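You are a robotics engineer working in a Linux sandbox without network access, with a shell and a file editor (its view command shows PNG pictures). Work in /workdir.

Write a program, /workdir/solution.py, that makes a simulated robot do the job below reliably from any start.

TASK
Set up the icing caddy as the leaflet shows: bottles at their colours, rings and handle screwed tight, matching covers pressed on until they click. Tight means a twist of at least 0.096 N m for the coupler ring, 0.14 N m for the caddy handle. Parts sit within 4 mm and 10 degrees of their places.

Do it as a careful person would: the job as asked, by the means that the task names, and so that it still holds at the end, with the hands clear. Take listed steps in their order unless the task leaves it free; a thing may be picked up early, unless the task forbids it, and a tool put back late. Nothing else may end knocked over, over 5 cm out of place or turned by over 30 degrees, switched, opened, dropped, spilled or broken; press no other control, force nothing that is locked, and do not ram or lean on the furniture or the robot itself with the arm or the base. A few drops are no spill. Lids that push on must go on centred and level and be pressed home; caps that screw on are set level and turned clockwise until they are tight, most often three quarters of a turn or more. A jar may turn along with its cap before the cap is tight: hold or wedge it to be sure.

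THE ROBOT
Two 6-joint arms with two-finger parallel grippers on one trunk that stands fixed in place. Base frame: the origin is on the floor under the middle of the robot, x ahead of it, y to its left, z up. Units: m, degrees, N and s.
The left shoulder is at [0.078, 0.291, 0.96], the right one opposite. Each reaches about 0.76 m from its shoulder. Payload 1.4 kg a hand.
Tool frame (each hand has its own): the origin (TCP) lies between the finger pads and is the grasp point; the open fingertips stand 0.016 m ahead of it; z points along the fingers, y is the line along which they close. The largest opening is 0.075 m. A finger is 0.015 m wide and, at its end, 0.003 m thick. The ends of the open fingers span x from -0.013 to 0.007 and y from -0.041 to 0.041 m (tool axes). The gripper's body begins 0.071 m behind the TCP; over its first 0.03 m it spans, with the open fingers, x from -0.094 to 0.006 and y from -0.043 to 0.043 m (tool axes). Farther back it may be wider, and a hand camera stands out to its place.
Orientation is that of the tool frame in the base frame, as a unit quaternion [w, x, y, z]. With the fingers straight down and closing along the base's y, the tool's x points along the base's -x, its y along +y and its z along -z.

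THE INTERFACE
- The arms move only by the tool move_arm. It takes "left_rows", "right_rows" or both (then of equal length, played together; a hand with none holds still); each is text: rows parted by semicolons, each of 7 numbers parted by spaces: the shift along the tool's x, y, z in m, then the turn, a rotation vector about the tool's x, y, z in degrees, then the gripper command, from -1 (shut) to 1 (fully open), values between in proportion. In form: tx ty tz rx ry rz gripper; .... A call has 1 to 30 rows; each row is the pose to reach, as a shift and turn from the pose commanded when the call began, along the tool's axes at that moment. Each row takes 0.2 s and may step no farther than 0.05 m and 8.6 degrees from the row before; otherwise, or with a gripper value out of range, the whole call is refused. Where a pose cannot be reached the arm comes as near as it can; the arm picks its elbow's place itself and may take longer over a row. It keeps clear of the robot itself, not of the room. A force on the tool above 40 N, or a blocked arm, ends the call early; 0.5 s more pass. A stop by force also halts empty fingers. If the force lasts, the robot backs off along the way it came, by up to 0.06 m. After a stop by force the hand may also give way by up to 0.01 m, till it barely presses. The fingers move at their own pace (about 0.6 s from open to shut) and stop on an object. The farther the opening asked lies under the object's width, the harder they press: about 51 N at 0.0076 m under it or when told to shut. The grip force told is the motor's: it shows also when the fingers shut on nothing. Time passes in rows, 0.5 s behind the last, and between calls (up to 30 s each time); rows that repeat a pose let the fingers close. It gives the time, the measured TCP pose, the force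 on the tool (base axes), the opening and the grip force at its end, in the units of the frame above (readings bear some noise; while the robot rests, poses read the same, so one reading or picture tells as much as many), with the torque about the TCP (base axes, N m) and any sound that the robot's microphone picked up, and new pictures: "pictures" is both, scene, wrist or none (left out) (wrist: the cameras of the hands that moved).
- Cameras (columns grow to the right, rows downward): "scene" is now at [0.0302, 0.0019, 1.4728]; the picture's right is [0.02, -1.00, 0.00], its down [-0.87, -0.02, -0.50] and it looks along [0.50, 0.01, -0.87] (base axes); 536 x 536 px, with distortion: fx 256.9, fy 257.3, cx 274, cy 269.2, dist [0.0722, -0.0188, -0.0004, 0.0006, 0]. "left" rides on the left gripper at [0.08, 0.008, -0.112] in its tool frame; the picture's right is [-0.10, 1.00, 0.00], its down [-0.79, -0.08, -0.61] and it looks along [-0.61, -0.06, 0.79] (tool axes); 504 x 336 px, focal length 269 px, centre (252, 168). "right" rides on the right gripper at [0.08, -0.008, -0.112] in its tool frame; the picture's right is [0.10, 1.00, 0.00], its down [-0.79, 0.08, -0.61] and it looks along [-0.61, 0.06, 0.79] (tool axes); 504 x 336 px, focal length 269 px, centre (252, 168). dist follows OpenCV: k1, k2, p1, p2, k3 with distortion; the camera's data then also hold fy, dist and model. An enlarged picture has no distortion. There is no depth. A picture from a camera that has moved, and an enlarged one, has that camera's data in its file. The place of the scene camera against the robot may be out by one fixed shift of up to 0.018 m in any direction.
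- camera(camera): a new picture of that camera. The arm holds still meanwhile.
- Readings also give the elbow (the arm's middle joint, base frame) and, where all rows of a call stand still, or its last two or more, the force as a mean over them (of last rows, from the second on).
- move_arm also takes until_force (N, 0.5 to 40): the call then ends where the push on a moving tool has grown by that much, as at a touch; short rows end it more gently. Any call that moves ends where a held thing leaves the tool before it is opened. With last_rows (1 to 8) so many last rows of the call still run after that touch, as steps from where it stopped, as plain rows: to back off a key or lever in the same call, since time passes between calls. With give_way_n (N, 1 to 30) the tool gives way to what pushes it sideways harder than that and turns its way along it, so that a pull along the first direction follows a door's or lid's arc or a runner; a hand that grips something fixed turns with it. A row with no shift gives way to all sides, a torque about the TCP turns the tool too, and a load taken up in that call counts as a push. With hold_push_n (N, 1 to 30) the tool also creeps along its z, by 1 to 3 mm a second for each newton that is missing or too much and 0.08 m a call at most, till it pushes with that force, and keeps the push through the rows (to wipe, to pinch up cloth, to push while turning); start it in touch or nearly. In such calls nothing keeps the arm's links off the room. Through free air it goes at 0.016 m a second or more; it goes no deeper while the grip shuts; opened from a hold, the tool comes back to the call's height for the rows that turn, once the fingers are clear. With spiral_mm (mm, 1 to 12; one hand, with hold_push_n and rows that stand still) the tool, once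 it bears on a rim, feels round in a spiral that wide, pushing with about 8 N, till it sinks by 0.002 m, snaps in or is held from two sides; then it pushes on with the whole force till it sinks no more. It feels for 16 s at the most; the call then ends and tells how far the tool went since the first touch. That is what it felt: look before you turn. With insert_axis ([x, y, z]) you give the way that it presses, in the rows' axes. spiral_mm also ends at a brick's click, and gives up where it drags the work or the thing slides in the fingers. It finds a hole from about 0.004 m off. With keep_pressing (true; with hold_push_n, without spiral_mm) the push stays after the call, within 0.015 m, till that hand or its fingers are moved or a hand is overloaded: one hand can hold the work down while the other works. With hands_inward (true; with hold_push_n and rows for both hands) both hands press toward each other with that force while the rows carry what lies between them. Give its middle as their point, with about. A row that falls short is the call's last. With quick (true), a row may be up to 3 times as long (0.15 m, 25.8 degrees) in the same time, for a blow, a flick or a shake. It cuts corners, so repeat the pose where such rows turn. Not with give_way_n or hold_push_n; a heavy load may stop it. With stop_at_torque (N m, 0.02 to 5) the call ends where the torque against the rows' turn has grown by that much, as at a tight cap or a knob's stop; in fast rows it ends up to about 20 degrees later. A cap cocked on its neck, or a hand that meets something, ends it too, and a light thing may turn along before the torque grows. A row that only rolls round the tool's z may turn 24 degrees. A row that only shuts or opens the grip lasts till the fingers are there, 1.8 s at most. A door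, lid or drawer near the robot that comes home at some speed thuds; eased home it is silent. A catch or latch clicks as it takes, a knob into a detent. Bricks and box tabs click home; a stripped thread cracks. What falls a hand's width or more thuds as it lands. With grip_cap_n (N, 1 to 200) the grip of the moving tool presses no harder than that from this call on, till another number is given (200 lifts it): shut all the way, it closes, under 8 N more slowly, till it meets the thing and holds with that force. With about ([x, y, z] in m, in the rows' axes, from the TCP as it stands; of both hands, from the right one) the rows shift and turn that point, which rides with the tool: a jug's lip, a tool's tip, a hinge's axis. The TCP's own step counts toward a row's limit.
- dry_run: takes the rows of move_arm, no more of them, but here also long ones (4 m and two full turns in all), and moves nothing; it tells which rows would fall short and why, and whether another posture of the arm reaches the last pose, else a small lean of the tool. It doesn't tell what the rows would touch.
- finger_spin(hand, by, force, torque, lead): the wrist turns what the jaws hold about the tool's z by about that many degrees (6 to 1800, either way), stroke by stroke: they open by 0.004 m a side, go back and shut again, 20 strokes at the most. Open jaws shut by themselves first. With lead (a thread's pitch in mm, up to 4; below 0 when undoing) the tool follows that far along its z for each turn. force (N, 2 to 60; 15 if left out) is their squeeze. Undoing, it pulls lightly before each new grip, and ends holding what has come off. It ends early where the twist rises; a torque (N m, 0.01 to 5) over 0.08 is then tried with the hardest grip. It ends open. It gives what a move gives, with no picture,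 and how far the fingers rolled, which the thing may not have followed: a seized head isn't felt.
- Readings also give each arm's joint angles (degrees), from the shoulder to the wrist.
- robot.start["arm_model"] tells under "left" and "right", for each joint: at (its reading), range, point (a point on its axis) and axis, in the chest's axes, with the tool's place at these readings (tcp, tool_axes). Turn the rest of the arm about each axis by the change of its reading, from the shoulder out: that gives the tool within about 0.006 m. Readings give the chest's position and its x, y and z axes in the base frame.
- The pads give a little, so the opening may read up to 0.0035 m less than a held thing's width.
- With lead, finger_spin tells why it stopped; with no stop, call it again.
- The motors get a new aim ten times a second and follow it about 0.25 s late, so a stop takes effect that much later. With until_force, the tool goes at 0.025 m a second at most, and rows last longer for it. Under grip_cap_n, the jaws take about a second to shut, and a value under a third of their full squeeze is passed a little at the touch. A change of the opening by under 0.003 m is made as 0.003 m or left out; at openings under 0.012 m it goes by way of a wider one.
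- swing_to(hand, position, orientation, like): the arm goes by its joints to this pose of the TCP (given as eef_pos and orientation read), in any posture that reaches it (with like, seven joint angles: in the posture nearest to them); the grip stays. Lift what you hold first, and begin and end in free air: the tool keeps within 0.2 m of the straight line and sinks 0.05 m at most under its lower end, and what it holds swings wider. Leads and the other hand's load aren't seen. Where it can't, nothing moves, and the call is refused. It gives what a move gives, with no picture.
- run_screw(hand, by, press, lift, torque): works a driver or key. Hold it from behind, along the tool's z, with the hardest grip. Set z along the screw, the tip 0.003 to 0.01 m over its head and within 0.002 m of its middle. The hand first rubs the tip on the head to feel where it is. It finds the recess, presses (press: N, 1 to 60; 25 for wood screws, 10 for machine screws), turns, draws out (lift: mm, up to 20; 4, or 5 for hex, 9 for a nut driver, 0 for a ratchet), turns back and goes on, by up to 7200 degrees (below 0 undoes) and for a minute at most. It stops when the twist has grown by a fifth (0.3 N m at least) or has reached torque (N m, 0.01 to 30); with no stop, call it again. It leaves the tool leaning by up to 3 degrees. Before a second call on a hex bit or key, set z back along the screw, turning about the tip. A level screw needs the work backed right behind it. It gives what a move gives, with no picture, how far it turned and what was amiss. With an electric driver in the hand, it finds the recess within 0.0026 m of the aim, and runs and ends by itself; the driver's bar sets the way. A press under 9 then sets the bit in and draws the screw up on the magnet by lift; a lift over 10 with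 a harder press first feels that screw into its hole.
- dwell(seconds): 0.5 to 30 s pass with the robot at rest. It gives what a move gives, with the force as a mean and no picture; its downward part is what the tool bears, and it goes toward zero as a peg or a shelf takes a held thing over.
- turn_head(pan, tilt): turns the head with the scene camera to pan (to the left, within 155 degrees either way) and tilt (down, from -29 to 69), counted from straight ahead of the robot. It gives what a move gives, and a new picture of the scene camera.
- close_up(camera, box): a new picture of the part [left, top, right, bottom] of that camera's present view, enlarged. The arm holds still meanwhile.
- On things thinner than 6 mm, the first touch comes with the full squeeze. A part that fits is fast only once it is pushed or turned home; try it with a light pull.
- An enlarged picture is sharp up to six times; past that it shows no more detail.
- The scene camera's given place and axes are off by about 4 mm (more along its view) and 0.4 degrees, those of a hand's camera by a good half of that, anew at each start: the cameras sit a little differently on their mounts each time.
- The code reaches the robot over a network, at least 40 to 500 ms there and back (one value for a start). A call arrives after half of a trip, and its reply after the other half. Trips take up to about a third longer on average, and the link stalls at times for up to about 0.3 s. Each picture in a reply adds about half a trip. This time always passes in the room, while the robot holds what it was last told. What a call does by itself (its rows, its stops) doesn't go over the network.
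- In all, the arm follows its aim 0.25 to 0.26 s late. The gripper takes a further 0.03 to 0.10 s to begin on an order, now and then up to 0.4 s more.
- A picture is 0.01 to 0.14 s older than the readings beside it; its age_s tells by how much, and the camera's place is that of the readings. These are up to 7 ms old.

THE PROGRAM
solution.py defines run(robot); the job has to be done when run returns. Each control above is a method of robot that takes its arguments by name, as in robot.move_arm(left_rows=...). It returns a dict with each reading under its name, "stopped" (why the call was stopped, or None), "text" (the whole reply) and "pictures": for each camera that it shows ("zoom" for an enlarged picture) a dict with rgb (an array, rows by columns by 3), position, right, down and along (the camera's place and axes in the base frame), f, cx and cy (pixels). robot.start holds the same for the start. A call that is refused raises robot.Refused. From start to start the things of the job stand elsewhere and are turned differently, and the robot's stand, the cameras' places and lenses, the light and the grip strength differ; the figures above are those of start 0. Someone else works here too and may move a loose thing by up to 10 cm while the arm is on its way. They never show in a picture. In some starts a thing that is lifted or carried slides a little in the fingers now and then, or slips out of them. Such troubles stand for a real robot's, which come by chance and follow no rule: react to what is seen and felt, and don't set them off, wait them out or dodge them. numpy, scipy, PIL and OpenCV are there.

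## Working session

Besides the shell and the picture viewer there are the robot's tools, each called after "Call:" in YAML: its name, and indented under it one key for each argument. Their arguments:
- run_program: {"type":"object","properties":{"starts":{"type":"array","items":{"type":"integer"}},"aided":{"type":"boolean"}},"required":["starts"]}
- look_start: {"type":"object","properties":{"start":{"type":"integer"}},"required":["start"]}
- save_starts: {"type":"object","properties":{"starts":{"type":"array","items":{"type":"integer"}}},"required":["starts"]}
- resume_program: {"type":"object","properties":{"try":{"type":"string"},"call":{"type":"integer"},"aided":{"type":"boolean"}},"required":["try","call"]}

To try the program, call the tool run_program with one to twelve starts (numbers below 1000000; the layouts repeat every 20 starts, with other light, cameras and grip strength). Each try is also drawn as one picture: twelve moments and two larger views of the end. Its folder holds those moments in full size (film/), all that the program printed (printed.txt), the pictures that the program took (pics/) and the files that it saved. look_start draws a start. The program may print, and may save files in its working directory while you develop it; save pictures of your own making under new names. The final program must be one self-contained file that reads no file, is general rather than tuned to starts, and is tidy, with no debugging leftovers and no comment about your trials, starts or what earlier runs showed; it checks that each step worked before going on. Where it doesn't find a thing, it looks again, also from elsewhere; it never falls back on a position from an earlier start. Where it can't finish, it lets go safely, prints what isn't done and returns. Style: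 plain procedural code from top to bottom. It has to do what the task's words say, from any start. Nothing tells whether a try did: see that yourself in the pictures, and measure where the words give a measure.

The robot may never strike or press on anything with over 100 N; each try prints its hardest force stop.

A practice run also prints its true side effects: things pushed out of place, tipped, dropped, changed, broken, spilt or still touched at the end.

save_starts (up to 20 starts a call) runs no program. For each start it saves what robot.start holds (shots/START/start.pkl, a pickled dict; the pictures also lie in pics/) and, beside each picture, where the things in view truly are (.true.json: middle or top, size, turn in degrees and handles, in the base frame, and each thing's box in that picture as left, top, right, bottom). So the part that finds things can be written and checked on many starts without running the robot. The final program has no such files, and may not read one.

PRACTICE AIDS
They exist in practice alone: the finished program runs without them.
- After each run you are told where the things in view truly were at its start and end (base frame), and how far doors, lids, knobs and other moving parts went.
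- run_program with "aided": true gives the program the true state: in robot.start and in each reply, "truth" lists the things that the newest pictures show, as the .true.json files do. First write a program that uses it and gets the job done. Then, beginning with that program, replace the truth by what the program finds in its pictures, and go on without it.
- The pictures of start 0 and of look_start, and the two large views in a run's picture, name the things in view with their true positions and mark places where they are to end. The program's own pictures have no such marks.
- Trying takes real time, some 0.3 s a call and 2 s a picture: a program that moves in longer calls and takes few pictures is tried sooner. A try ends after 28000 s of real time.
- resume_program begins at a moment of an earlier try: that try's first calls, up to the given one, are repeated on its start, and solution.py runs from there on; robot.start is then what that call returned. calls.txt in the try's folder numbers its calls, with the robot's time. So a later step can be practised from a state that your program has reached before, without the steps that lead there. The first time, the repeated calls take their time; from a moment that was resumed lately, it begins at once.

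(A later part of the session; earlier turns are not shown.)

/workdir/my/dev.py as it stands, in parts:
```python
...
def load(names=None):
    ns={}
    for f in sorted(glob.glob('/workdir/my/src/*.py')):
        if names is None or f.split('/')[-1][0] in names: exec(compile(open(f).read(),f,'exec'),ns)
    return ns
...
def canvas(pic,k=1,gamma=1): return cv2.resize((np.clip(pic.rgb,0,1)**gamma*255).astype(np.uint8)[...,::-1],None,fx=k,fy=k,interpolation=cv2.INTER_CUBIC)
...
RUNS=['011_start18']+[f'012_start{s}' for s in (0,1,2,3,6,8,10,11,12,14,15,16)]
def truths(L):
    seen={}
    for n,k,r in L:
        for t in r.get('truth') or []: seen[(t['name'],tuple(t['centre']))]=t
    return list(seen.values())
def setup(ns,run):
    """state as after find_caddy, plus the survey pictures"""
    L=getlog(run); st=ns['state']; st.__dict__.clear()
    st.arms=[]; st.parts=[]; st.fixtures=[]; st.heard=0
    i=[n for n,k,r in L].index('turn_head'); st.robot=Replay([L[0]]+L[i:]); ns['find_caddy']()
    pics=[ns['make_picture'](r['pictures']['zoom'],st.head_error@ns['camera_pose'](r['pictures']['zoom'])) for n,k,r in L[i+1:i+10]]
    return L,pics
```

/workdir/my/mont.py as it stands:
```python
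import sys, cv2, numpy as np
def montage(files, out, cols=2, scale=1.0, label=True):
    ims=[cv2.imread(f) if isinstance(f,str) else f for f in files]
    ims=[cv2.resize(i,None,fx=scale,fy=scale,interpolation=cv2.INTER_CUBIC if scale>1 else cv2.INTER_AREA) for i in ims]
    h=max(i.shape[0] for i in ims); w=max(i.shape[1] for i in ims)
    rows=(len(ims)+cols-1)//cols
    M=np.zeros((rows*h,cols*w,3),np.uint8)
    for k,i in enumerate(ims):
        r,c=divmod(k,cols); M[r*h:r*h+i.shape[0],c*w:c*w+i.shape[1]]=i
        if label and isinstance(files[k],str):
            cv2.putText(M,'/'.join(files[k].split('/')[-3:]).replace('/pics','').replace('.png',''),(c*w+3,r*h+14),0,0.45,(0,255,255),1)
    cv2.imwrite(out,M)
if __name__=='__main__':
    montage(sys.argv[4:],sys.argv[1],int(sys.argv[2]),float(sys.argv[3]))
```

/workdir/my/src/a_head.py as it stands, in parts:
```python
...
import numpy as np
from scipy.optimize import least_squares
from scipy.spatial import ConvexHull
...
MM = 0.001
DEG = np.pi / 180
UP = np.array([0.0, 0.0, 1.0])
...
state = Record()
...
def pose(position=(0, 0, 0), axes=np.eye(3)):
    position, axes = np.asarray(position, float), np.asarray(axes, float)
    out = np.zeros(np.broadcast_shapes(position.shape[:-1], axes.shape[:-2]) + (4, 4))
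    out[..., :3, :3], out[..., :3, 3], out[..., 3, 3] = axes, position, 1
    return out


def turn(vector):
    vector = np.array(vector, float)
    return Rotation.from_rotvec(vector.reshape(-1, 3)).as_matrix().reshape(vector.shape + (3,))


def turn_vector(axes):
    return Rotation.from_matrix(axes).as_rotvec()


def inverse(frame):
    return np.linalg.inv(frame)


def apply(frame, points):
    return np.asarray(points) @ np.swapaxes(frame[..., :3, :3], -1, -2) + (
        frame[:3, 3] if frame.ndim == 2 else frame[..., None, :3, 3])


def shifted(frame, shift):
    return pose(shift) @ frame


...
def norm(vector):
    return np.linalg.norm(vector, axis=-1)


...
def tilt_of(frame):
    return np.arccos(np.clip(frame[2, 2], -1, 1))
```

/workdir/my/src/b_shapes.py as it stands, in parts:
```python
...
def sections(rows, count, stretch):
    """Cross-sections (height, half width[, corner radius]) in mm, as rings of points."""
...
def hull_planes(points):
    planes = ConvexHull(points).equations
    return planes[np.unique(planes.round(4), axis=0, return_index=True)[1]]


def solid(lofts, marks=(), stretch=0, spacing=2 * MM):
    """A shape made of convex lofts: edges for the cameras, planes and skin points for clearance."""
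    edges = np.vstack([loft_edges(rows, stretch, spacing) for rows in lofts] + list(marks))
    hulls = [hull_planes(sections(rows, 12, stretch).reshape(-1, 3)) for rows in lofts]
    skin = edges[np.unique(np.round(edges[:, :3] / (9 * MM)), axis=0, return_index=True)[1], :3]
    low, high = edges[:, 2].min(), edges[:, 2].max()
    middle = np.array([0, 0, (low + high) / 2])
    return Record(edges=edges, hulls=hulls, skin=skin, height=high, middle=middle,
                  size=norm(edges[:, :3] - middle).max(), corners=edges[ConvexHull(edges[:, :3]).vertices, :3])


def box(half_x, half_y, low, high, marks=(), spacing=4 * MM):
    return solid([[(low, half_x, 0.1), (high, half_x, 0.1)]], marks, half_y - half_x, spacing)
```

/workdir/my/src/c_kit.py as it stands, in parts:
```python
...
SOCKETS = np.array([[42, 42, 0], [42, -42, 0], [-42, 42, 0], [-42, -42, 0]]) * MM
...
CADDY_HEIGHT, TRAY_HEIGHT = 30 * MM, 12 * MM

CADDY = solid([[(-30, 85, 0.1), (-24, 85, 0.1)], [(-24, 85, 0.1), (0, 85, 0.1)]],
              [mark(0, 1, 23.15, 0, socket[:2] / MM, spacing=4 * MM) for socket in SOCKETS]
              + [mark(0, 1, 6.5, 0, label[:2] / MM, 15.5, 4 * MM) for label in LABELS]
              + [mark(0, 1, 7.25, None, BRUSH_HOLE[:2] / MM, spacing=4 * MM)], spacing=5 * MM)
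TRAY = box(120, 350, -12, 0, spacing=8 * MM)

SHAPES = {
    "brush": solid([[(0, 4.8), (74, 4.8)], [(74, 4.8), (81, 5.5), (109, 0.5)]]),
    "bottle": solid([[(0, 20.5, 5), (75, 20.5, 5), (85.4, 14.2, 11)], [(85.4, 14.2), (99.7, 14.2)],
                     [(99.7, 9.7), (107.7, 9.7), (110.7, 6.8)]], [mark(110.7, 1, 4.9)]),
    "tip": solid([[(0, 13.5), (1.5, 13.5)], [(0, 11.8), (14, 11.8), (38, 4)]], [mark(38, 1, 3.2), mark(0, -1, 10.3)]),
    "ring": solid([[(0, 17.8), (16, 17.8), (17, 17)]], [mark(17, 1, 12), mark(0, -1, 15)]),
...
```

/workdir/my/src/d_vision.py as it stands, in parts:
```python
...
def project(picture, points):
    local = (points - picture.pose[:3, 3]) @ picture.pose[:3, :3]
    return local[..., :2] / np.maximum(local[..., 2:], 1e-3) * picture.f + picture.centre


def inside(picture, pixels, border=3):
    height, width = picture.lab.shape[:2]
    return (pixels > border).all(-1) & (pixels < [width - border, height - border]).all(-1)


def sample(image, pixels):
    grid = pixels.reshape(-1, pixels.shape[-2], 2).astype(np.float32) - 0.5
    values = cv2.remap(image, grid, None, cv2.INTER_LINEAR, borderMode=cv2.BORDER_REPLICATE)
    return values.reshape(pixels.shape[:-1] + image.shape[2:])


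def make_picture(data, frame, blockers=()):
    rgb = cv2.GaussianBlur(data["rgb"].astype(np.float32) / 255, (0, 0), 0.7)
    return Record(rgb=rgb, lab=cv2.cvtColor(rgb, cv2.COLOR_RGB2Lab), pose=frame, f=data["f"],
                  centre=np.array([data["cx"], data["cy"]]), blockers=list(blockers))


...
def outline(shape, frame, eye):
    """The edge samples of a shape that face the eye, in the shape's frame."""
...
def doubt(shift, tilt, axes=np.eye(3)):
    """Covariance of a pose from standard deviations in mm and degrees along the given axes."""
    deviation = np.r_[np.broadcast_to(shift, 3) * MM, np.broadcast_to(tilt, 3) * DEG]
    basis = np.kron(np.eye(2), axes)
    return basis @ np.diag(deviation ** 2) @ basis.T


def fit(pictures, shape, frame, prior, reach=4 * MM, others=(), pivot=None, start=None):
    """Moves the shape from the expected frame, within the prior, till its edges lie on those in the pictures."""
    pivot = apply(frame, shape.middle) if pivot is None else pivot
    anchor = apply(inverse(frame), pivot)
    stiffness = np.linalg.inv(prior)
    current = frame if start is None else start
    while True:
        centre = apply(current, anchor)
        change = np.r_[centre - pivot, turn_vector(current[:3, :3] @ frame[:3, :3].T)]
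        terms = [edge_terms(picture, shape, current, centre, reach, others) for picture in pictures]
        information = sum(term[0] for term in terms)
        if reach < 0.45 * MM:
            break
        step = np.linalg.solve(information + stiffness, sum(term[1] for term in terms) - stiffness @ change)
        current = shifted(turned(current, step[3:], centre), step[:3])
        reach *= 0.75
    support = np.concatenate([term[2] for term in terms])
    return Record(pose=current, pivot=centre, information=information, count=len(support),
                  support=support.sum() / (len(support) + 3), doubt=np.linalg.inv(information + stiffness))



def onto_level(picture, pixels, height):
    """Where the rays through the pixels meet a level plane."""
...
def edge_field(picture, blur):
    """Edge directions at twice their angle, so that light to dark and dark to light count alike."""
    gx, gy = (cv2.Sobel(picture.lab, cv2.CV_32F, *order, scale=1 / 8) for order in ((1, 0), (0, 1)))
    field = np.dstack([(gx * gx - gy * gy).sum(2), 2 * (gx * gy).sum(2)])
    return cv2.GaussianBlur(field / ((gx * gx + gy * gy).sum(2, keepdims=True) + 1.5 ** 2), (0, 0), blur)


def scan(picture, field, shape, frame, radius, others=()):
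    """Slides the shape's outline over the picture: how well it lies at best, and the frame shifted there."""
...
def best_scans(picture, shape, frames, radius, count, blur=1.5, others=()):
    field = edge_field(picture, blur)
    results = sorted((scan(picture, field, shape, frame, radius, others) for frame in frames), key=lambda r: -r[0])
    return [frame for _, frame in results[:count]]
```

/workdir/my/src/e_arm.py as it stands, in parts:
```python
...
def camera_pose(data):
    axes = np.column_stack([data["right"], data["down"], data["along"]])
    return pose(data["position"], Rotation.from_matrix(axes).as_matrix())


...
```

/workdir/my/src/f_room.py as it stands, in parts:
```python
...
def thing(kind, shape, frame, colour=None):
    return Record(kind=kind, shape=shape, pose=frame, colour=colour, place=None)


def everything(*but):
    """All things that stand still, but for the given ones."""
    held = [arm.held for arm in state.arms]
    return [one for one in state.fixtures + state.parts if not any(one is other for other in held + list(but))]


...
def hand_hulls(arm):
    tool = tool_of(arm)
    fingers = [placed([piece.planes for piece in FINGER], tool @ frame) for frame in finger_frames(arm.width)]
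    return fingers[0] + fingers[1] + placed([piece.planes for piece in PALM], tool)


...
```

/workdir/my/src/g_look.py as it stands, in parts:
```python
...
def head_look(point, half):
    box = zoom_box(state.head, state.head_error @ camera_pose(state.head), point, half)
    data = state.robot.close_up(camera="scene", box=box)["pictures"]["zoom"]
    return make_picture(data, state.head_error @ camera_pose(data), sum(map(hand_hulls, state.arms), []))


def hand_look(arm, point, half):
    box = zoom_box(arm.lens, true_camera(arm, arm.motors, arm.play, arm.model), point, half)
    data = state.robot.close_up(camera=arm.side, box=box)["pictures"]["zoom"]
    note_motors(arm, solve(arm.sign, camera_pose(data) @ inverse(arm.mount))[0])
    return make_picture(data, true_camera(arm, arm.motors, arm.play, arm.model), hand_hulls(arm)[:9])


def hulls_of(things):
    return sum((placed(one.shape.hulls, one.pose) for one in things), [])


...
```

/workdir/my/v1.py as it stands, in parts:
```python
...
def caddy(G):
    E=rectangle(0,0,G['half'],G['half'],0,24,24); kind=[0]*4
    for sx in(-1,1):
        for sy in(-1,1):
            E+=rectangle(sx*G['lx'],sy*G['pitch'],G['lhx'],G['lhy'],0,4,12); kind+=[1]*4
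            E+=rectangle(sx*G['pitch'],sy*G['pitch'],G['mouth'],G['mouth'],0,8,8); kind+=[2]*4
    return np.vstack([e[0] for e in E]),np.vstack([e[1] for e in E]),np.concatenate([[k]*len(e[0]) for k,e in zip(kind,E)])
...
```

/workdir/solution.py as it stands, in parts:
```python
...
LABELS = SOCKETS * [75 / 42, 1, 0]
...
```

```bash
cd /workdir; python3 - <<'E'
import re
p='my/src/c_kit.py'; s=open(p).read()
s=s.replace('''CADDY = solid([[(-30, 85, 0.1), (-24, 85, 0.1)], [(-24, 85, 0.1), (0, 85, 0.1)]],''','''CADDY = solid([[(-30, 85, 0.1), (0, 85, 0.1)]],''')
s=s.replace('''TRAY = box(120, 350, -12, 0, spacing=8 * MM)''','''CADDY.edges = CADDY.edges[CADDY.edges[:, 2] > -0.1 * MM]
TRAY = box(119.2, 338, -12, 0, spacing=8 * MM)''')
open(p,'w').write(s)
E
cat > my/t.py <<'E'
from dev import *
ns=load('abcdefg'); globals().update({k:v for k,v in ns.items() if not k.startswith('__')})
L,pics=setup(ns,'012_start14'); p=pics[8]
uv=np.array([[46,107],[448,122],[409,401],[61,386]])+.5
def corners(x):
    F=pose((x[0],x[1],state.table),turn(UP*x[2])@turn([0,x[3],0]))
    return apply(F,np.array([[0,x[4],x[5]],[0,-x[4],x[5]],[0,-x[4],0],[0,x[4],0]]))
r=least_squares(lambda x:(project(p,corners(x))-uv).ravel(),[.7,-.06,0,.5,.2,.3]); print(r.x,r.x[2:4]/DEG,r.fun, state.caddy.pose[:3,3])
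for run in RUNS:
    L,pics=setup(ns,run); C=state.caddy.pose
    t=fit(pics[2:8],TRAY,C@pose((0.0225,0,-0.03)),doubt([5,5,.01],[.001,.001,1]),3*MM,hulls_of([state.caddy]))
    print(run,C[:3,3]/MM,turn_vector(C[:3,:3])[2]/DEG,turn_vector(state.head_error[:3,:3])/DEG,(inverse(C)@t.pose)[:3,3]/MM,turn_vector((inverse(C)@t.pose)[:3,:3])[2]/DEG,round(t.support,2))
E
cd my; python3 t.py
```

```text
[ 0.7006 -0.0218 -0.0662  0.5127  0.2095  0.3019] [-3.7919 29.3738] [ 0.0107  0.8746  0.076  -0.8526 -0.0868  0.6664 -0.0135 -0.6835] [ 0.4652 -0.0631  0.8095]
011_start18 [ 480.1833 -112.528   812.0619] 0.03592569128597771 [-0.061   0.4614 -0.    ] [ 22.5346   0.4654 -30.001 ] 0.04607504382412952 0.68
012_start0 [474.9522 -28.3326 797.4368] 0.24975871534210126 [ 0.0395 -0.2523 -0.    ] [ 22.6662   0.0804 -30.0015] 0.05370139175940864 0.66
012_start1 [471.409   18.2033 803.7669] -0.36599184011002883 [ 0.0589 -0.1935  0.    ] [ 22.6059   0.1617 -30.0012] 0.03243716744694528 0.66
012_start2 [470.8367  79.6051 797.2208] 0.0900436528698821 [ 0.1377 -0.3132  0.    ] [ 22.7477  -0.1355 -30.0016] 0.008089162504065354 0.7
012_start3 [474.482  -11.5912 801.3866] 0.09955930017671667 [0.201  0.2503 0.    ] [ 22.5474   0.2893 -30.001 ] 0.006916488559331942 0.68
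012_start6 [460.2763 -71.7288 807.7021] -0.2997043393533723 [-0.0764 -0.2987 -0.    ] [ 22.7231   0.3712 -30.0013] 0.0162908121559224 0.67
012_start8 [477.1524 -19.6304 801.5305] -0.2547006748906813 [ 0.0731 -0.552   0.    ] [ 22.5638   0.2712 -30.0012] -0.009607713902611083 0.69
012_start10 [471.3678 -32.8402 804.871 ] -0.17247223198609063 [-0.1528 -0.1582 -0.    ] [ 22.6242  -0.1283 -30.0011] 0.055002804590543984 0.67
012_start11 [473.5446 -74.099  800.3134] 0.08941672729632573 [-0.2826 -0.0858 -0.    ] [ 22.6268   0.1224 -30.0013] 0.0629430725005329 0.61
012_start12 [484.5083 -15.8569 799.5917] -0.12544053588423668 [ 0.3407 -0.1156 -0.    ] [ 22.4878   0.2835 -30.0013] 0.034641714416947855 0.68
012_start14 [465.2472 -63.1138 809.506 ] 0.060239105568467 [ 0.1387 -0.2875 -0.    ] [ 22.693    0.6004 -30.0012] -0.06476274433582946 0.59
012_start15 [483.609  -21.6389 801.6886] 0.04469270577172832 [ 0.0323  0.1567 -0.    ] [ 22.4147  -0.121  -30.0013] 0.043171563019214494 0.66
012_start16 [474.7098 -30.2232 813.3013] -0.23453800068431774 [ 0.2027  0.3499 -0.    ] [ 22.5288   0.1184 -30.0012] 0.046310591124660655 0.65
```

```bash
cd /workdir; cat >> my/dev.py <<'E'
def to_world(ns,L):
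    ts=truths(L); cy=min(t['centre'][1] for t in ts if 'ring' in t['name'] and abs(t['centre'][0]-.485)<.002)+.31
    return ns['state'].caddy.pose@np.linalg.inv(ns['pose']((0.475,cy,0.796)))
E
cat > my/t.py <<'E'
from dev import *
ns=load('abcdefg'); globals().update({k:v for k,v in ns.items() if not k.startswith('__')})
import collections
S=collections.defaultdict(list)
for run in RUNS:
    L,pics=setup(ns,run); W=to_world(ns,L); C=state.caddy.pose
    if run==RUNS[0]: print(truths(L)[0], truths(L)[5])
    items=[(t['name'],apply(W,t['centre'])) for t in truths(L) if 'bottle' in t['name'] or 'cover' in t['name']]
    items+=[('tray',apply(C,[0,.11,-.03])),('wood',apply(C,[0,.05,0])),('table',apply(C,[-.17,0,-.042])),('table',apply(C,[-.17,-.07,-.042])),('leaf',apply(C,[.25,.1,0]))]+[(f'label{i}',apply(C,l)) for i,l in enumerate(LABELS)]
    for name,P in items:
        for p in pics[2:8]:
            px=project(p,P)
            if inside(p,px,10):
                u,v=px.astype(int); c=np.median(p.rgb[v-3:v+4,u-3:u+4].reshape(-1,3),0); S[name].append(cv2.cvtColor(c[None,None],cv2.COLOR_RGB2HSV)[0,0]); break
np.set_printoptions(precision=2)
for k,v in sorted(S.items()):
    v=np.array(v); v[:,0]=(v[:,0]+30)%360-30; print(k,len(v),np.percentile(v,[0,10,50,90,100],axis=0).T.tolist().__repr__().replace('0000','')[:0],*np.percentile(v,[0,10,50,90,100],axis=0).T)
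E
cd my; python3 t.py; cd ..; python3 my/mont.py tmp/a.png 5 0.6 $(for r in 0 1 2 3 6 8 10 11 12 15 16; do echo runs/012_start$r/pics/010_zoom.png; done) $(for r in 1 3 8 12; do echo runs/012_start$r/pics/013_zoom.png; done)
```

```text
{'name': 'red icing bottle', 'centre': [0.425, 0.03, 0.821], 'size': [0.041, 0.041, 0.111], 'yaw': -90.0, 'tilt': 0, 'foot_top_z': [0.766, 0.877]} {'name': 'icing tip', 'centre': [0.329, -0.293, 0.773], 'size': [0.027, 0.027, 0.038], 'yaw': 177.0, 'tilt': 0, 'foot_top_z': [0.754, 0.792]}
blue icing bottle 13  [ 49.67 212.14 214.35 215.45 215.54] [0.09 0.4  0.59 0.64 0.66] [0.41 0.42 0.48 0.61 0.85]
blue tip cover 8  [211.72 212.72 213.72 214.96 215.05] [0.47 0.5  0.58 0.63 0.65] [0.49 0.52 0.6  0.74 0.81]
green icing bottle 13  [101.56 103.28 110.8  121.19 130.51] [0.4  0.42 0.46 0.48 0.5 ] [0.37 0.4  0.44 0.49 0.59]
green tip cover 13  [100.99 102.35 109.51 124.96 126.56] [0.42 0.43 0.47 0.5  0.5 ] [0.34 0.35 0.44 0.56 0.61]
label0 13  [0.01 1.75 3.68 4.68 4.84] [0.59 0.63 0.67 0.7  0.72] [0.56 0.58 0.63 0.72 0.8 ]
label1 13  [43.43 45.98 48.64 51.49 54.94] [0.64 0.66 0.7  0.73 0.74] [0.66 0.72 0.75 0.87 0.95]
label2 13  [105.21 109.82 118.37 125.14 131.05] [0.44 0.45 0.47 0.49 0.5 ] [0.48 0.49 0.55 0.6  0.65]
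label3 13  [210.92 211.71 212.76 213.98 214.08] [0.52 0.54 0.6  0.64 0.67] [0.58 0.61 0.7  0.78 0.83]
leaf 13  [ 35.22  35.77  43.1   91.56 175.35] [0.03 0.03 0.13 0.23 0.23] [0.47 0.57 0.65 0.72 0.74]
red icing bottle 13  [-2.    0.6   3.56  5.49  9.46] [0.11 0.56 0.64 0.69 0.71] [0.41 0.44 0.49 0.66 0.75]
red tip cover 13  [-7.38 -3.47  3.56  4.77  4.87] [0.4  0.41 0.63 0.68 0.72] [0.53 0.55 0.67 0.78 0.91]
table 26  [29.04 30.6  32.55 35.94 40.94] [0.21 0.29 0.38 0.45 0.48] [0.49 0.54 0.62 0.73 0.76]
tray 13  [26.51 35.16 41.68 49.32 61.06] [0.06 0.14 0.23 0.32 0.39] [0.22 0.22 0.25 0.29 0.31]
wood 13  [34.59 37.7  39.51 43.87 47.11] [0.34 0.4  0.45 0.51 0.54] [0.57 0.59 0.63 0.72 0.79]
yellow icing bottle 13  [40.79 42.52 45.45 50.57 53.37] [0.67 0.67 0.71 0.73 0.76] [0.56 0.57 0.64 0.71 0.72]
yellow tip cover 13  [41.08 44.22 46.78 50.63 54.11] [0.55 0.62 0.69 0.72 0.78] [0.57 0.62 0.69 0.82 0.92]
```

View /workdir/tmp/a.png

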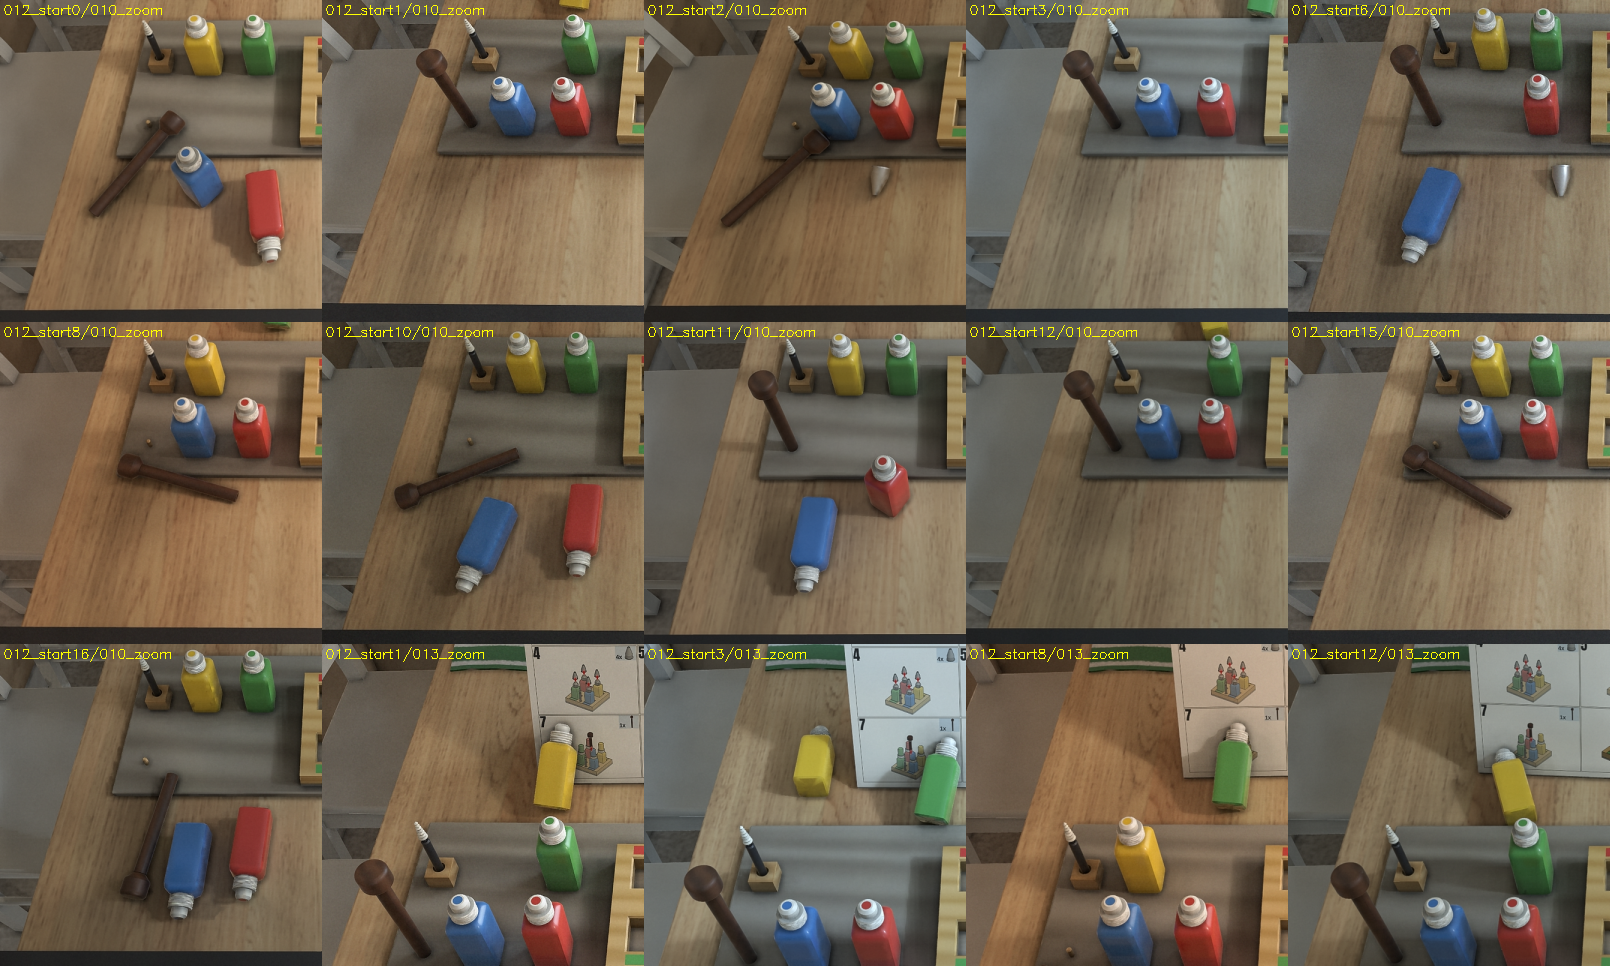

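```bash
cd /workdir; python3 - <<'E'
p='my/src/b_shapes.py'; s=open(p).read()
s=s.replace('''    hulls = [hull_planes(sections(rows, 12, stretch).reshape(-1, 3)) for rows in lofts]
''','''    pieces = [sections(rows, 12, stretch).reshape(-1, 3) for rows in lofts]
''').replace('''    return Record(edges=edges, hulls=hulls, skin=skin, height=high, middle=middle,
                  size=norm(edges[:, :3] - middle).max(), corners=edges[ConvexHull(edges[:, :3]).vertices, :3])''',
'''    return Record(edges=edges, pieces=pieces, hulls=[hull_planes(piece) for piece in pieces], skin=skin,
                  corners=np.vstack(pieces), height=high, middle=middle, size=norm(edges[:, :3] - middle).max())''')
open(p,'w').write(s)
p='my/src/c_kit.py'; s=open(p).read()
s=s.replace('''TRAY = box(119.2, 338, -12, 0, spacing=8 * MM)
''','''TRAY = box(119.5, 338, -12, 0, spacing=8 * MM)
HOLDER, PEG = box(14.5, 14.5, 0, 20), solid([[(0, 3.3), (14, 3.3)]])
HOLDER_PLACE, PEG_PLACE = np.array([[32.6, 300, 0], [-72.4, 300, 0]]) * MM
LEAFLET = box(1.5, 210, 0, 300, spacing=8 * MM)
''')
open(p,'w').write(s)
p='my/src/d_vision.py'; s=open(p).read()
s=s.replace('''def make_picture(data, frame, blockers=()):''','''def make_picture(data, frame, camera, blockers):''')
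s=s.replace('''centre=np.array([data["cx"], data["cy"]]), blockers=list(blockers))''','''centre=np.array([data["cx"], data["cy"]]), camera=camera, blockers=blockers)''')
s=s.replace('''information + stiffness))



def onto''','''information + stiffness))


def onto''')
open(p,'w').write(s)
p='my/src/g_look.py'; s=open(p).read()
s=s.replace('''camera_pose(data), sum(map(hand_hulls''','''camera_pose(data), "scene", sum(map(hand_hulls''')
s=s.replace('''arm.model), hand_hulls(arm)[:9])''','''arm.model), arm.side, hand_hulls(arm)[:9])''')
open(p,'w').write(s)
p='my/dev.py'; s=open(p).read()
s=s.replace("""ns['camera_pose'](r['pictures']['zoom']))""","""ns['camera_pose'](r['pictures']['zoom']),'scene',[])""").replace("st.heard=0","st.heard=0; st.white={}")
open(p,'w').write(s)
E
cat > my/src/h_find.py <<'E'
# ---------------------------------------------------------------- finding the things on the table

COLOURS = ("red", "yellow", "green", "blue")
# Hue and its spread in degrees, the range of saturation, the range of brightness against the tray's.
PAINTS = {"red": (0, 14, 0.42, 1, 0.8, 9), "yellow": (50, 14, 0.53, 1, 0.8, 9), "green": (130, 35, 0.27, 1, 0.6, 9),
          "blue": (212, 25, 0.4, 1, 0.7, 9), "handle": (10, 24, 0.2, 0.7, 0.2, 1.45), "brush": (0, 181, -1, 0.5, 0, 0.72),
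          "ring": (0, 181, -1, 0.2, 1.5, 9), "tip": (0, 181, -1, 2, 0, 9)}
# The tilts in degrees at which a part comes to rest.
RESTS = {"bottle": (0, 52, 64, 77, 90), "handle": (0, 82, 87, 93), "cover": (0, 90, 180), "ring": (0, 180),
         "brush": (0, 90), "tip": (0, 108)}


def over(fixture, points):
    local = apply(inverse(fixture.pose), points)
    return (abs(local[..., :2]) < fixture.shape.corners.max(0)[:2]).all(-1)


def ground(points):
    """The height of what lies under the points: the table, the tray or the caddy."""
    return state.table + TRAY_HEIGHT * over(state.tray, points) + CADDY_HEIGHT * over(state.caddy, points)


def settle(shape, frame, way=UP):
    """Moves the frame along the given way till the shape rests on the ground."""
    for _ in range(2):
        points = apply(frame, shape.edges[:, :3])
        frame = shifted(frame, way / way[2] * (ground(points) - points[:, 2]).max())
    return frame


def silhouette(picture, pieces, frame, grow=0):
    mask = np.zeros(picture.lab.shape[:2], np.uint8)
    for piece in pieces:
        pixels = np.clip(project(picture, apply(frame, piece)) - 0.5, -9000, 9000)
        cv2.fillConvexPoly(mask, cv2.convexHull(np.int32(pixels * 16)), 1, shift=4)
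    return (cv2.dilate if grow > 0 else cv2.erode)(mask, np.ones((3, 3)), iterations=abs(grow)) > 0


def note_white(picture):
    """Takes the tray's grey as the measure of this camera's colours."""
    bare = silhouette(picture, TRAY.pieces, state.tray.pose) & ~silhouette(picture, CADDY.pieces, state.caddy.pose)
    if bare.mean() > 0.04:
        state.white[picture.camera] = np.median(picture.rgb[bare], axis=0)


def painted(picture, paint):
    centre, spread, dull, vivid, dark, bright = PAINTS[paint]
    hue, saturation, value = cv2.split(cv2.cvtColor(picture.rgb / state.white[picture.camera], cv2.COLOR_RGB2HSV))
    return ((abs((hue - centre + 180) % 360 - 180) < spread) & (dull < saturation) & (saturation < vivid)
            & (dark < value) & (value < bright))


def find_fixtures():
    """Finds the tray and the leaflet, and reads the colour of each socket's label."""
    caddy = state.caddy.pose
    wide = head_look(apply(caddy, [0.15, 0, 0]), 0.42)
    frames = [caddy @ pose((0, 0, -CADDY_HEIGHT), turn(UP * yaw * DEG)) for yaw in np.arange(-6, 6.1, 0.5)]
    frame = best_scans(wide, TRAY, frames, 0.06, 1)[0]
    state.tray = thing("tray", TRAY, fit([wide], TRAY, frame, doubt([5, 5, 0.01], [0.01, 0.01, 1])).pose)
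    frames = [pose((caddy[0, 3] + x, caddy[1, 3], state.table), turn(UP * yaw * DEG) @ turn([0, 30 * DEG, 0]))
              for x in (0.2, 0.24, 0.28) for yaw in range(-20, 21)]
    fits = [fit([wide], LEAFLET, frame, doubt([20, 20, 1], [0.1, 2, 3]), 6 * MM, pivot=frame[:3, 3])
            for frame in best_scans(wide, LEAFLET, frames, 0.08, 6)]
    state.leaflet = thing("leaflet", LEAFLET, max(fits, key=lambda one: one.support).pose)
    state.fixtures += [state.tray, state.leaflet, thing("holder", HOLDER, state.tray.pose @ pose(HOLDER_PLACE)),
                       thing("peg", PEG, state.tray.pose @ pose(PEG_PLACE))]
    note_white(wide)
    shares = [sample(painted(wide, colour).astype(np.float32), project(wide, apply(caddy, LABELS))) for colour in COLOURS]
    state.sockets = dict(zip(COLOURS, SOCKETS[linear_sum_assignment(shares, maximize=True)[1]]))


def rest_axes(kind):
    """The ways in which a part may stand or lie."""
    step = int(0.4 / SHAPES[kind].size ** 0.5 * 5)
    axes = []
    for tilt in RESTS[kind]:
        rolls = (0,) if kind != "bottle" else (0, 45) if tilt else range(0, 90, 15)
        axes += [turn(UP * azimuth * DEG) @ turn([0, tilt * DEG, 0]) @ turn(UP * roll * DEG)
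                 for roll in rolls for azimuth in (range(0, 360, step) if tilt % 180 else (0,))]
    return axes


def rest_doubt(frame, shift):
    upright = abs(frame[2, 2]) > 0.999
    return doubt([shift, shift, 1 if upright else 4], [0.3, 0.3, 10] if upright else 8)


def judge(picture, part, frame, others, mask):
    """Fits the part to the picture, starting at the frame, and gives it a mark for its edges and its paint."""
    shape = part.shape
    found = fit([picture], shape, frame, rest_doubt(frame, 10), 5 * MM, others)
    found.pose = settle(shape, found.pose, found.pivot - picture.pose[:3, 3])
    found.mark = found.support * min(found.count / len(outline(shape, found.pose, picture.pose[:3, 3])) / 0.6, 1)
    if part.kind != "tip":
        body = silhouette(picture, shape.pieces[:1], found.pose)
        share = mask[body].sum() / (body.sum() + 1) / (0.85 if part.colour else 0.4)
        halo = silhouette(picture, shape.pieces, found.pose, 7) & ~silhouette(picture, shape.pieces, found.pose, 3)
        found.mark *= min(share, 1) * (1 - mask[halo].sum() / (halo.sum() + 1))
    return found


def search(picture, part, spots, radius):
    """The likely poses of a part round each of the spots on the ground."""
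    things, eye, shape = everything(), picture.pose[:3, 3], part.shape
    others = hulls_of([one for one in things if one.kind not in ("tray", "stand", "peg")])
    free = np.ones(picture.lab.shape[:2], bool)
    for one in things:
        if one.kind not in ("tray", "stand", "holder", "caddy") and (one.kind, part.kind) != ("leaflet", "bottle"):
            free &= ~silhouette(picture, one.shape.pieces, one.pose, 2)
    for label in LABELS:
        free &= ~silhouette(picture, [np.array([[8, 24, 0], [8, -24, 0], [-8, 24, 0], [-8, -24, 0]]) * MM + label], state.caddy.pose)
    mask = painted(picture, part.colour or part.kind) & free
    near_paint = cv2.dilate(mask.astype(np.float32), np.ones((5, 5)))
    blur = shape.size * picture.f / 40
    field = edge_field(picture, blur) * (free * (0.35 + 0.65 * near_paint))[..., None]
    results = []
    for spot in spots:
        pixel, scale = project(picture, spot + UP * shape.size / 2), picture.f / norm(spot - eye)
        reach = int(radius * scale)
        left, top = np.maximum(pixel.astype(int) - reach, 0)
        if not inside(picture, pixel, 0) or mask[top:top + 2 * reach, left:left + 2 * reach].sum() < 0.2 * (shape.size * scale) ** 2:
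            continue
        frames = [pose(spot - axes @ shape.middle, axes) for axes in rest_axes(part.kind)]
        frames = [shifted(frame, UP * (ground(spot) - apply(frame, shape.corners)[:, 2].min())) for frame in frames]
        scans = sorted((scan(picture, field, shape, frame, radius) for frame in frames), key=lambda r: -r[0])
        results += [(score, settle(shape, frame, apply(frame, shape.middle) - eye)) for score, frame in scans[:5]]
    return results, others, mask
E
sed -i 's/from scipy.optimize import least_squares/from scipy.optimize import least_squares, linear_sum_assignment/' my/src/a_head.py
cat > my/t.py <<'E'
from dev import *
ns=load('abcdefgh'); globals().update({k:v for k,v in ns.items() if not k.startswith('__')})
ims=[]
for run in RUNS:
    L,pics=setup(ns,run); C=state.caddy.pose
    state.tray=thing('tray',TRAY,C@pose((.0224,0,-.03)))
    note_white(pics[0]); print(run,state.white['scene'])
    if run.split('start')[1] in ('3','8','12'):
      for p in (pics[4],pics[5]):
        im=canvas(p); out=np.zeros_like(im)
        for k,c in dict(red=(0,0,255),yellow=(0,255,255),green=(0,255,0),blue=(255,0,0),handle=(0,60,140),brush=(255,0,255),ring=(255,255,255)).items(): out[painted(p,k)]=c
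        ims+=[im,out]
montage(ims,'../tmp/a.png',4,.7)
E
cd my; python3 t.py
```

```text
011_start18 [0.3219 0.2967 0.2493]
012_start0 [0.4731 0.4278 0.3584]
012_start1 [0.4331 0.4015 0.3592]
012_start2 [0.4117 0.3705 0.3013]
012_start3 [0.4242 0.4388 0.4348]
012_start6 [0.3563 0.3459 0.3123]
012_start8 [0.458  0.3817 0.3077]
012_start10 [0.364  0.3388 0.2853]
012_start11 [0.3934 0.3838 0.3502]
012_start12 [0.3476 0.3446 0.3221]
012_start14 [0.4714 0.425  0.341 ]
012_start15 [0.4071 0.3944 0.3526]
012_start16 [0.3565 0.3421 0.2992]
```

View /workdir/tmp/a.png

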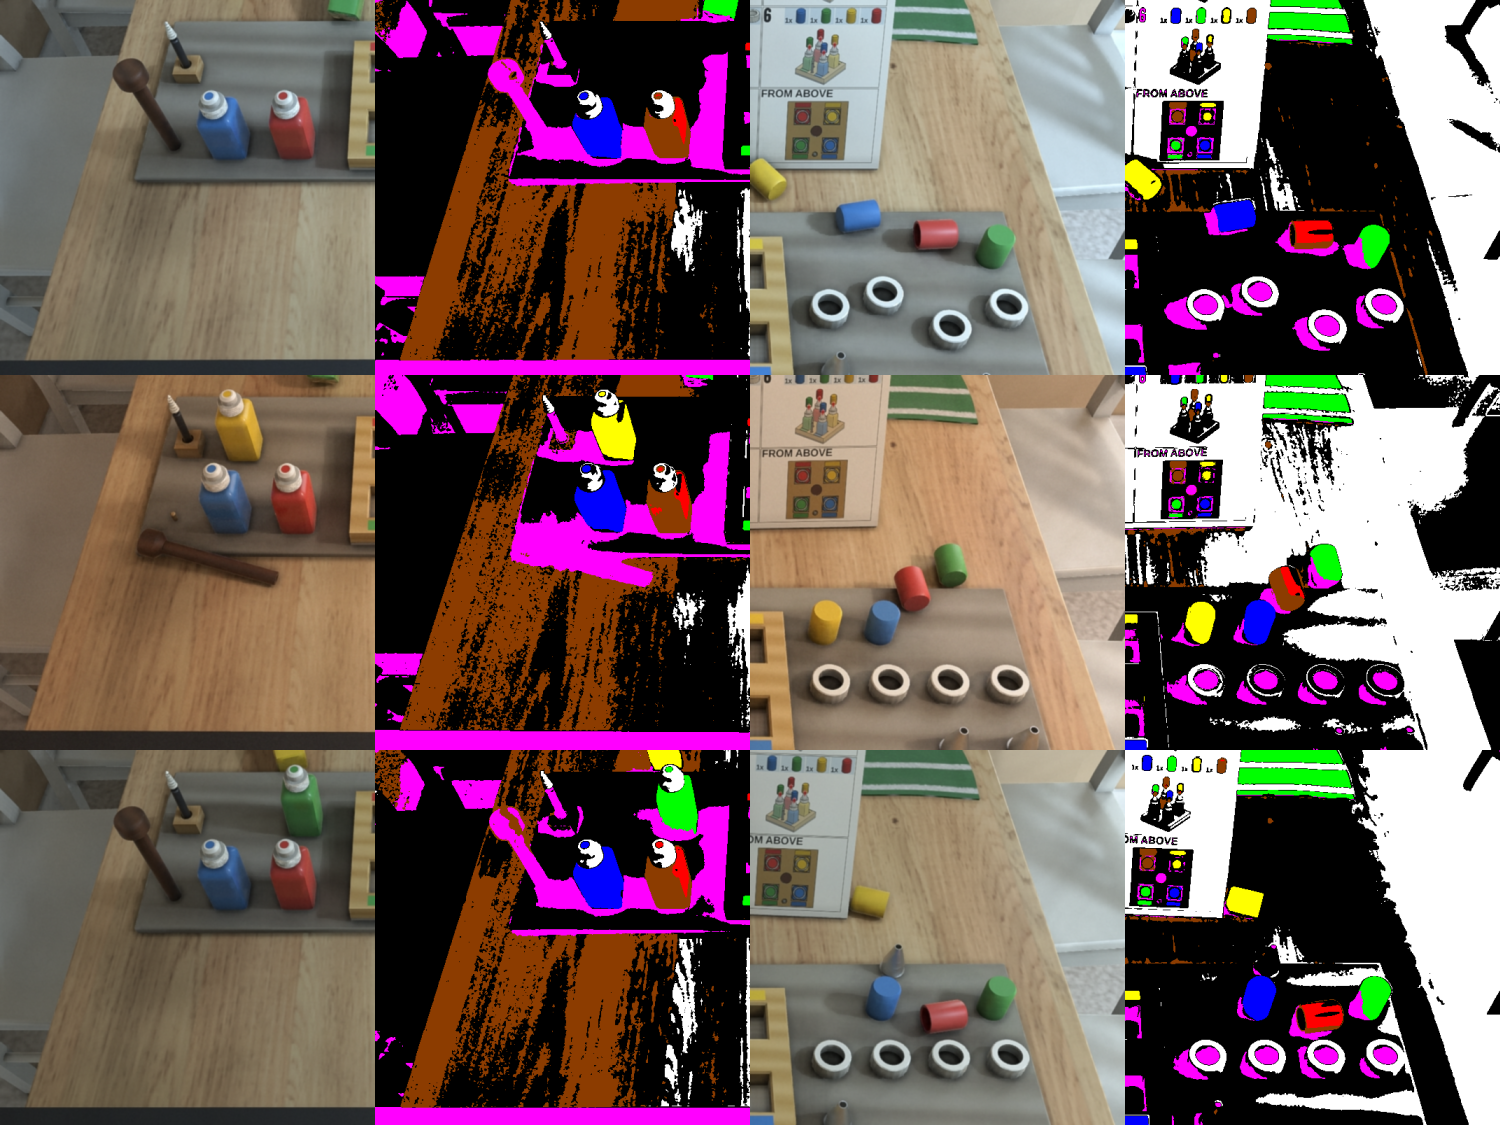

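```bash
cd /workdir; python3 - <<'E'
p='my/src/h_find.py'; s=open(p).read()
s=s.replace('''"handle": (10, 24, 0.2, 0.7, 0.2, 1.45), "brush": (0, 181, -1, 0.5, 0, 0.72),
          "ring": (0, 181, -1, 0.2, 1.5, 9), "tip": (0, 181, -1, 2, 0, 9)}''','''"handle": (10, 24, 0.18, 0.7, 0, 0.9), "brush": (0, 181, -1, 0.3, 0, 0.65),
          "ring": (0, 181, -1, 2, 0, 0.8), "tip": (0, 181, -1, 2, 0, 9)}''')
i=s.index('def rest_axes')
s=s[:i]+'''def rest_axes(kind):
    """The ways in which a part may stand or lie."""
    count = int(150 * SHAPES[kind].size ** 0.5)
    axes = []
    for tilt in RESTS[kind]:
        rolls = (0,) if kind != "bottle" else (0, 45) if tilt else range(0, 90, 15)
        axes += [turn(UP * azimuth) @ turn([0, tilt * DEG, 0]) @ turn(UP * roll * DEG) for roll in rolls
                 for azimuth in np.linspace(0, 2 * np.pi, count if tilt % 180 else 1, endpoint=False)]
    return np.array(axes)


def rest_doubt(frame, shift):
    upright = abs(frame[2, 2]) > 0.999
    return doubt([shift, shift, 1 if upright else 3], [0.3, 0.3, 10] if upright else 6)


def screens(*but):
    return hulls_of([one for one in everything(*but) if one.kind not in ("tray", "stand", "peg")])


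def judge(picture, part, frame, reach=5 * MM):
    """Fits the part to the picture, starting at the frame, and marks it for its edges and its paint."""
    shape, eye = part.shape, picture.pose[:3, 3]
    found = fit([picture], shape, frame, rest_doubt(frame, 10), reach, screens(part))
    found.pose = settle(shape, found.pose, found.pivot - eye)
    found.mark = found.support * min(found.count / len(outline(shape, found.pose, eye)) / 0.6, 1)
    if part.colour or part.kind == "handle":
        mask, body = painted(picture, part.colour or part.kind), silhouette(picture, shape.pieces[:1], found.pose)
        halo = silhouette(picture, shape.pieces, found.pose, 7) & ~silhouette(picture, shape.pieces, found.pose, 3)
        found.mark *= min(mask[body].sum() / (0.6 * body.sum() + 1), 1) * (1 - mask[halo].sum() / (halo.sum() + 1))
    return found


def unexplained(picture, part):
    """The pixels that no known thing accounts for."""
    taken = np.zeros(picture.lab.shape[:2], bool)
    for one in everything(part):
        if one.kind not in ("tray", "stand", "holder") and (one.kind, part.kind) != ("leaflet", "bottle"):
            taken |= silhouette(picture, one.shape.pieces, one.pose, 2)
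    return ~taken


def guesses(picture, part, spots, radius):
    """Scores and frames of the part's best outlines round each of the spots."""
    shape, eye = part.shape, picture.pose[:3, 3]
    free = unexplained(picture, part)
    mask = painted(picture, part.colour or part.kind) & free
    near_paint = cv2.dilate(mask.astype(np.float32), np.ones((5, 5))) if part.kind != "ring" else 1
    field = edge_field(picture, 1.5) * np.float32(free * (0.35 + 0.65 * near_paint))[..., None]
    axes, results = rest_axes(part.kind), []
    for spot in spots:
        scale = picture.f / norm(spot - eye)
        left, top = np.maximum(project(picture, spot + UP * shape.size / 2) - radius * scale, 0).astype(int)
        if mask[top:, left:][:int(2 * radius * scale), :int(2 * radius * scale)].sum() < (8 * MM * scale) ** 2:
            continue
        frames = pose(spot - axes @ shape.middle, axes)
        frames[:, 2, 3] += ground(spot) - apply(frames, shape.corners)[..., 2].min(1)
        results += [scan(picture, field, shape, frame, radius) for frame in frames]
    return [(score, picture, frame) for score, frame in results]


def search(part, pictures):
    """Looks for a part all over the table, leaving out what is known to be something else."""
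    spots = np.mgrid[-0.24:0.34:0.08, -0.36:0.37:0.08, -0.03:0:1].reshape(3, -1).T + state.caddy.pose[:3, 3]
    offsets = np.array([abs(project(picture, spots) / picture.lab.shape[1::-1] - 0.5).max(1) for picture in pictures])
    results = []
    for index, picture in enumerate(pictures):
        results += guesses(picture, part, spots[(offsets.argmin(0) == index) & (offsets[index] < 0.55)], 0.045)
    best = Record(mark=0)
    for _, picture, frame in sorted(results, key=lambda r: -r[0])[:16]:
        found = judge(picture, part, settle(part.shape, frame, apply(frame, part.shape.middle) - picture.pose[:3, 3]))
        best = max(best, found, key=lambda one: one.mark)
    return best
'''
open(p,'w').write(s)
E
cat > my/t.py <<'E'
from dev import *
ns=load('abcdefgh'); globals().update({k:v for k,v in ns.items() if not k.startswith('__')})
np.set_printoptions(precision=1)
res={}
for run in [RUNS[int(i)] for i in sys.argv[1:]]:
    L,pics=setup(ns,run); C=state.caddy.pose; W=to_world(ns,L); ts=truths(L)
    ns['head_look']=lambda *a: pics[0]
    state.tray=thing('tray',TRAY,C@pose((.0224,0,-.03))); note_white(pics[0])
    wide=pics[8]
    frames = [pose((C[0, 3] + x, C[1, 3], state.table), turn(UP * yaw * DEG) @ turn([0, 30 * DEG, 0])) for x in (0.2, 0.24, 0.28) for yaw in range(-20, 21)]
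    lf = max([fit([wide], LEAFLET, frame, doubt([20, 20, 1], [0.1, 2, 3]), 6 * MM, pivot=frame[:3, 3]) for frame in best_scans(wide, LEAFLET, frames, 0.08, 6)],key=lambda o:o.support)
    print(run,'leaflet',(inverse(C)@lf.pose)[:3,3]/MM,Rotation.from_matrix(lf.pose[:3,:3]).as_euler('ZYX')/DEG,round(lf.support,2))
    state.leaflet=thing('leaflet',LEAFLET,lf.pose)
    state.fixtures += [state.tray, state.leaflet, thing("holder", HOLDER, state.tray.pose @ pose(HOLDER_PLACE)),thing("peg", PEG, state.tray.pose @ pose(PEG_PLACE))]
    line_=''
    for kind,colour in [('bottle',c) for c in COLOURS]+[('cover',c) for c in COLOURS]+[('handle',None),('brush',None)]+[('ring',None)]*5+[('tip',None)]*5:
        part=thing(kind,SHAPES[kind],None,colour); t=time.time(); f=search(part,pics[2:8]); t=time.time()-t
        if f.mark==0: line_+=f'\n  {kind} {colour} none'; continue
        part.pose=f.pose; mid=apply(f.pose,part.shape.middle)
        cand=[x for x in ts if x['name'].endswith(kind) and (colour is None or colour in x['name'])]
        e=min([(mid-apply(W,x['centre']))/MM for x in cand],key=norm) if cand else None
        if f.mark>0.3: state.parts.append(part)
        line_+=f' {kind[:3]}{(colour or "")[:1]} {f.mark:.2f} T{tilt_of(f.pose)/DEG:.0f} e{norm(e) if e is not None else -1:.0f} {t:.0f}s|'
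    print(line_,flush=True)
    pickle.dump([(p.kind,p.colour,p.pose) for p in state.parts+state.fixtures],open(f'../tmp/found_{run}.pkl','wb'))
E
cd my; (python3 t.py 1 2 > ../tmp/o1.txt 2>&1 &) ; python3 t.py 4 10; sleep 5; cat ../tmp/o1.txt
```

```text
012_start3 leaflet [215.4   0.3 -39.1] [-0.3 29.9 -0. ] 0.86
 botr 0.76 T0 e1 15s| boty 0.75 T90 e1 20s| botg 0.81 T65 e1 22s| botb 0.78 T0 e1 22s| covr 0.82 T89 e3 1s| covy 0.91 T90 e2 1s| covg 0.85 T0 e2 1s| covb 0.93 T90 e2 1s| han 0.77 T0 e-1 18s| bru 0.79 T0 e2 4s| rin 0.54 T0 e2 1s| rin 0.50 T0 e2 1s| rin 0.49 T0 e2 1s| rin 0.48 T0 e2 1s| rin 0.43 T0 e19 1s| tip 0.73 T0 e2 6s| tip 0.74 T0 e2 6s| tip 0.67 T0 e3 6s| tip 0.53 T112 e37 6s| tip 0.48 T100 e240 7s|
012_start14 leaflet [241.5  -7.1 -41.1] [-3.2 29.8 -0.1] 0.91
 botr 0.76 T90 e52 16s| boty 0.86 T0 e50 15s| botg 0.64 T0 e69 12s| botb 0.75 T88 e52 18s| covr 0.56 T88 e53 1s| covy 0.95 T90 e53 1s| covg 0.72 T0 e63 1s| covb 0.73 T89 e-1 1s| han 0.73 T0 e-1 27s| bru 0.72 T0 e48 6s| rin 0.49 T0 e8 1s| rin 0.46 T0 e7 1s| rin 0.47 T0 e6 1s| rin 0.45 T180 e100 1s| rin 0.43 T180 e28 1s| tip 0.78 T0 e46 6s| tip 0.77 T0 e54 6s| tip 0.75 T0 e54 6s| tip 0.69 T105 e567 6s| tip 0.66 T118 e64 6s|
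012_start0 leaflet [228.7  15.1 -39.3] [ 0.5 29.8 -0. ] 0.95
 botr 0.71 T89 e3 13s| boty 0.81 T0 e1 19s| botg 0.79 T1 e1 21s| botb 0.77 T0 e1 13s| covr 0.93 T90 e2 1s| covy 0.61 T89 e2 1s| covg 0.88 T0 e2 1s| covb 0.88 T88 e3 1s| han 0.44 T80 e-1 27s| bru 0.75 T0 e4 4s| rin 0.53 T0 e2 1s| rin 0.52 T0 e2 1s| rin 0.51 T0 e2 1s| rin 0.51 T0 e2 1s| rin 0.38 T180 e96 1s| tip 0.77 T0 e2 6s| tip 0.72 T0 e2 6s| tip 0.58 T0 e2 6s| tip 0.56 T109 e34 6s| tip 0.53 T114 e452 7s|
012_start1 leaflet [236.   45.4 -42.5] [ 0.8 30.  -0.1] 0.89
 botr 0.86 T0 e48 18s| boty 0.81 T55 e45 16s| botg 0.86 T0 e47 14s| botb 0.83 T0 e49 13s| covr 0.92 T0 e44 1s| covy 0.94 T88 e44 1s| covg 0.90 T0 e44 1s| covb 0.93 T89 e-1 1s| han 0.65 T1 e-1 22s| bru 0.68 T0 e60 5s| rin 0.51 T0 e204 1s| rin 0.48 T0 e24 1s| rin 0.47 T0 e16 1s| rin 0.46 T0 e21 1s| rin 0.82 T0 e63 1s| tip 0.73 T0 e47 6s| tip 0.72 T0 e45 6s| tip 0.71 T0 e47 6s| tip 0.71 T97 e168 6s| tip 0.71 T97 e211 6s|
```

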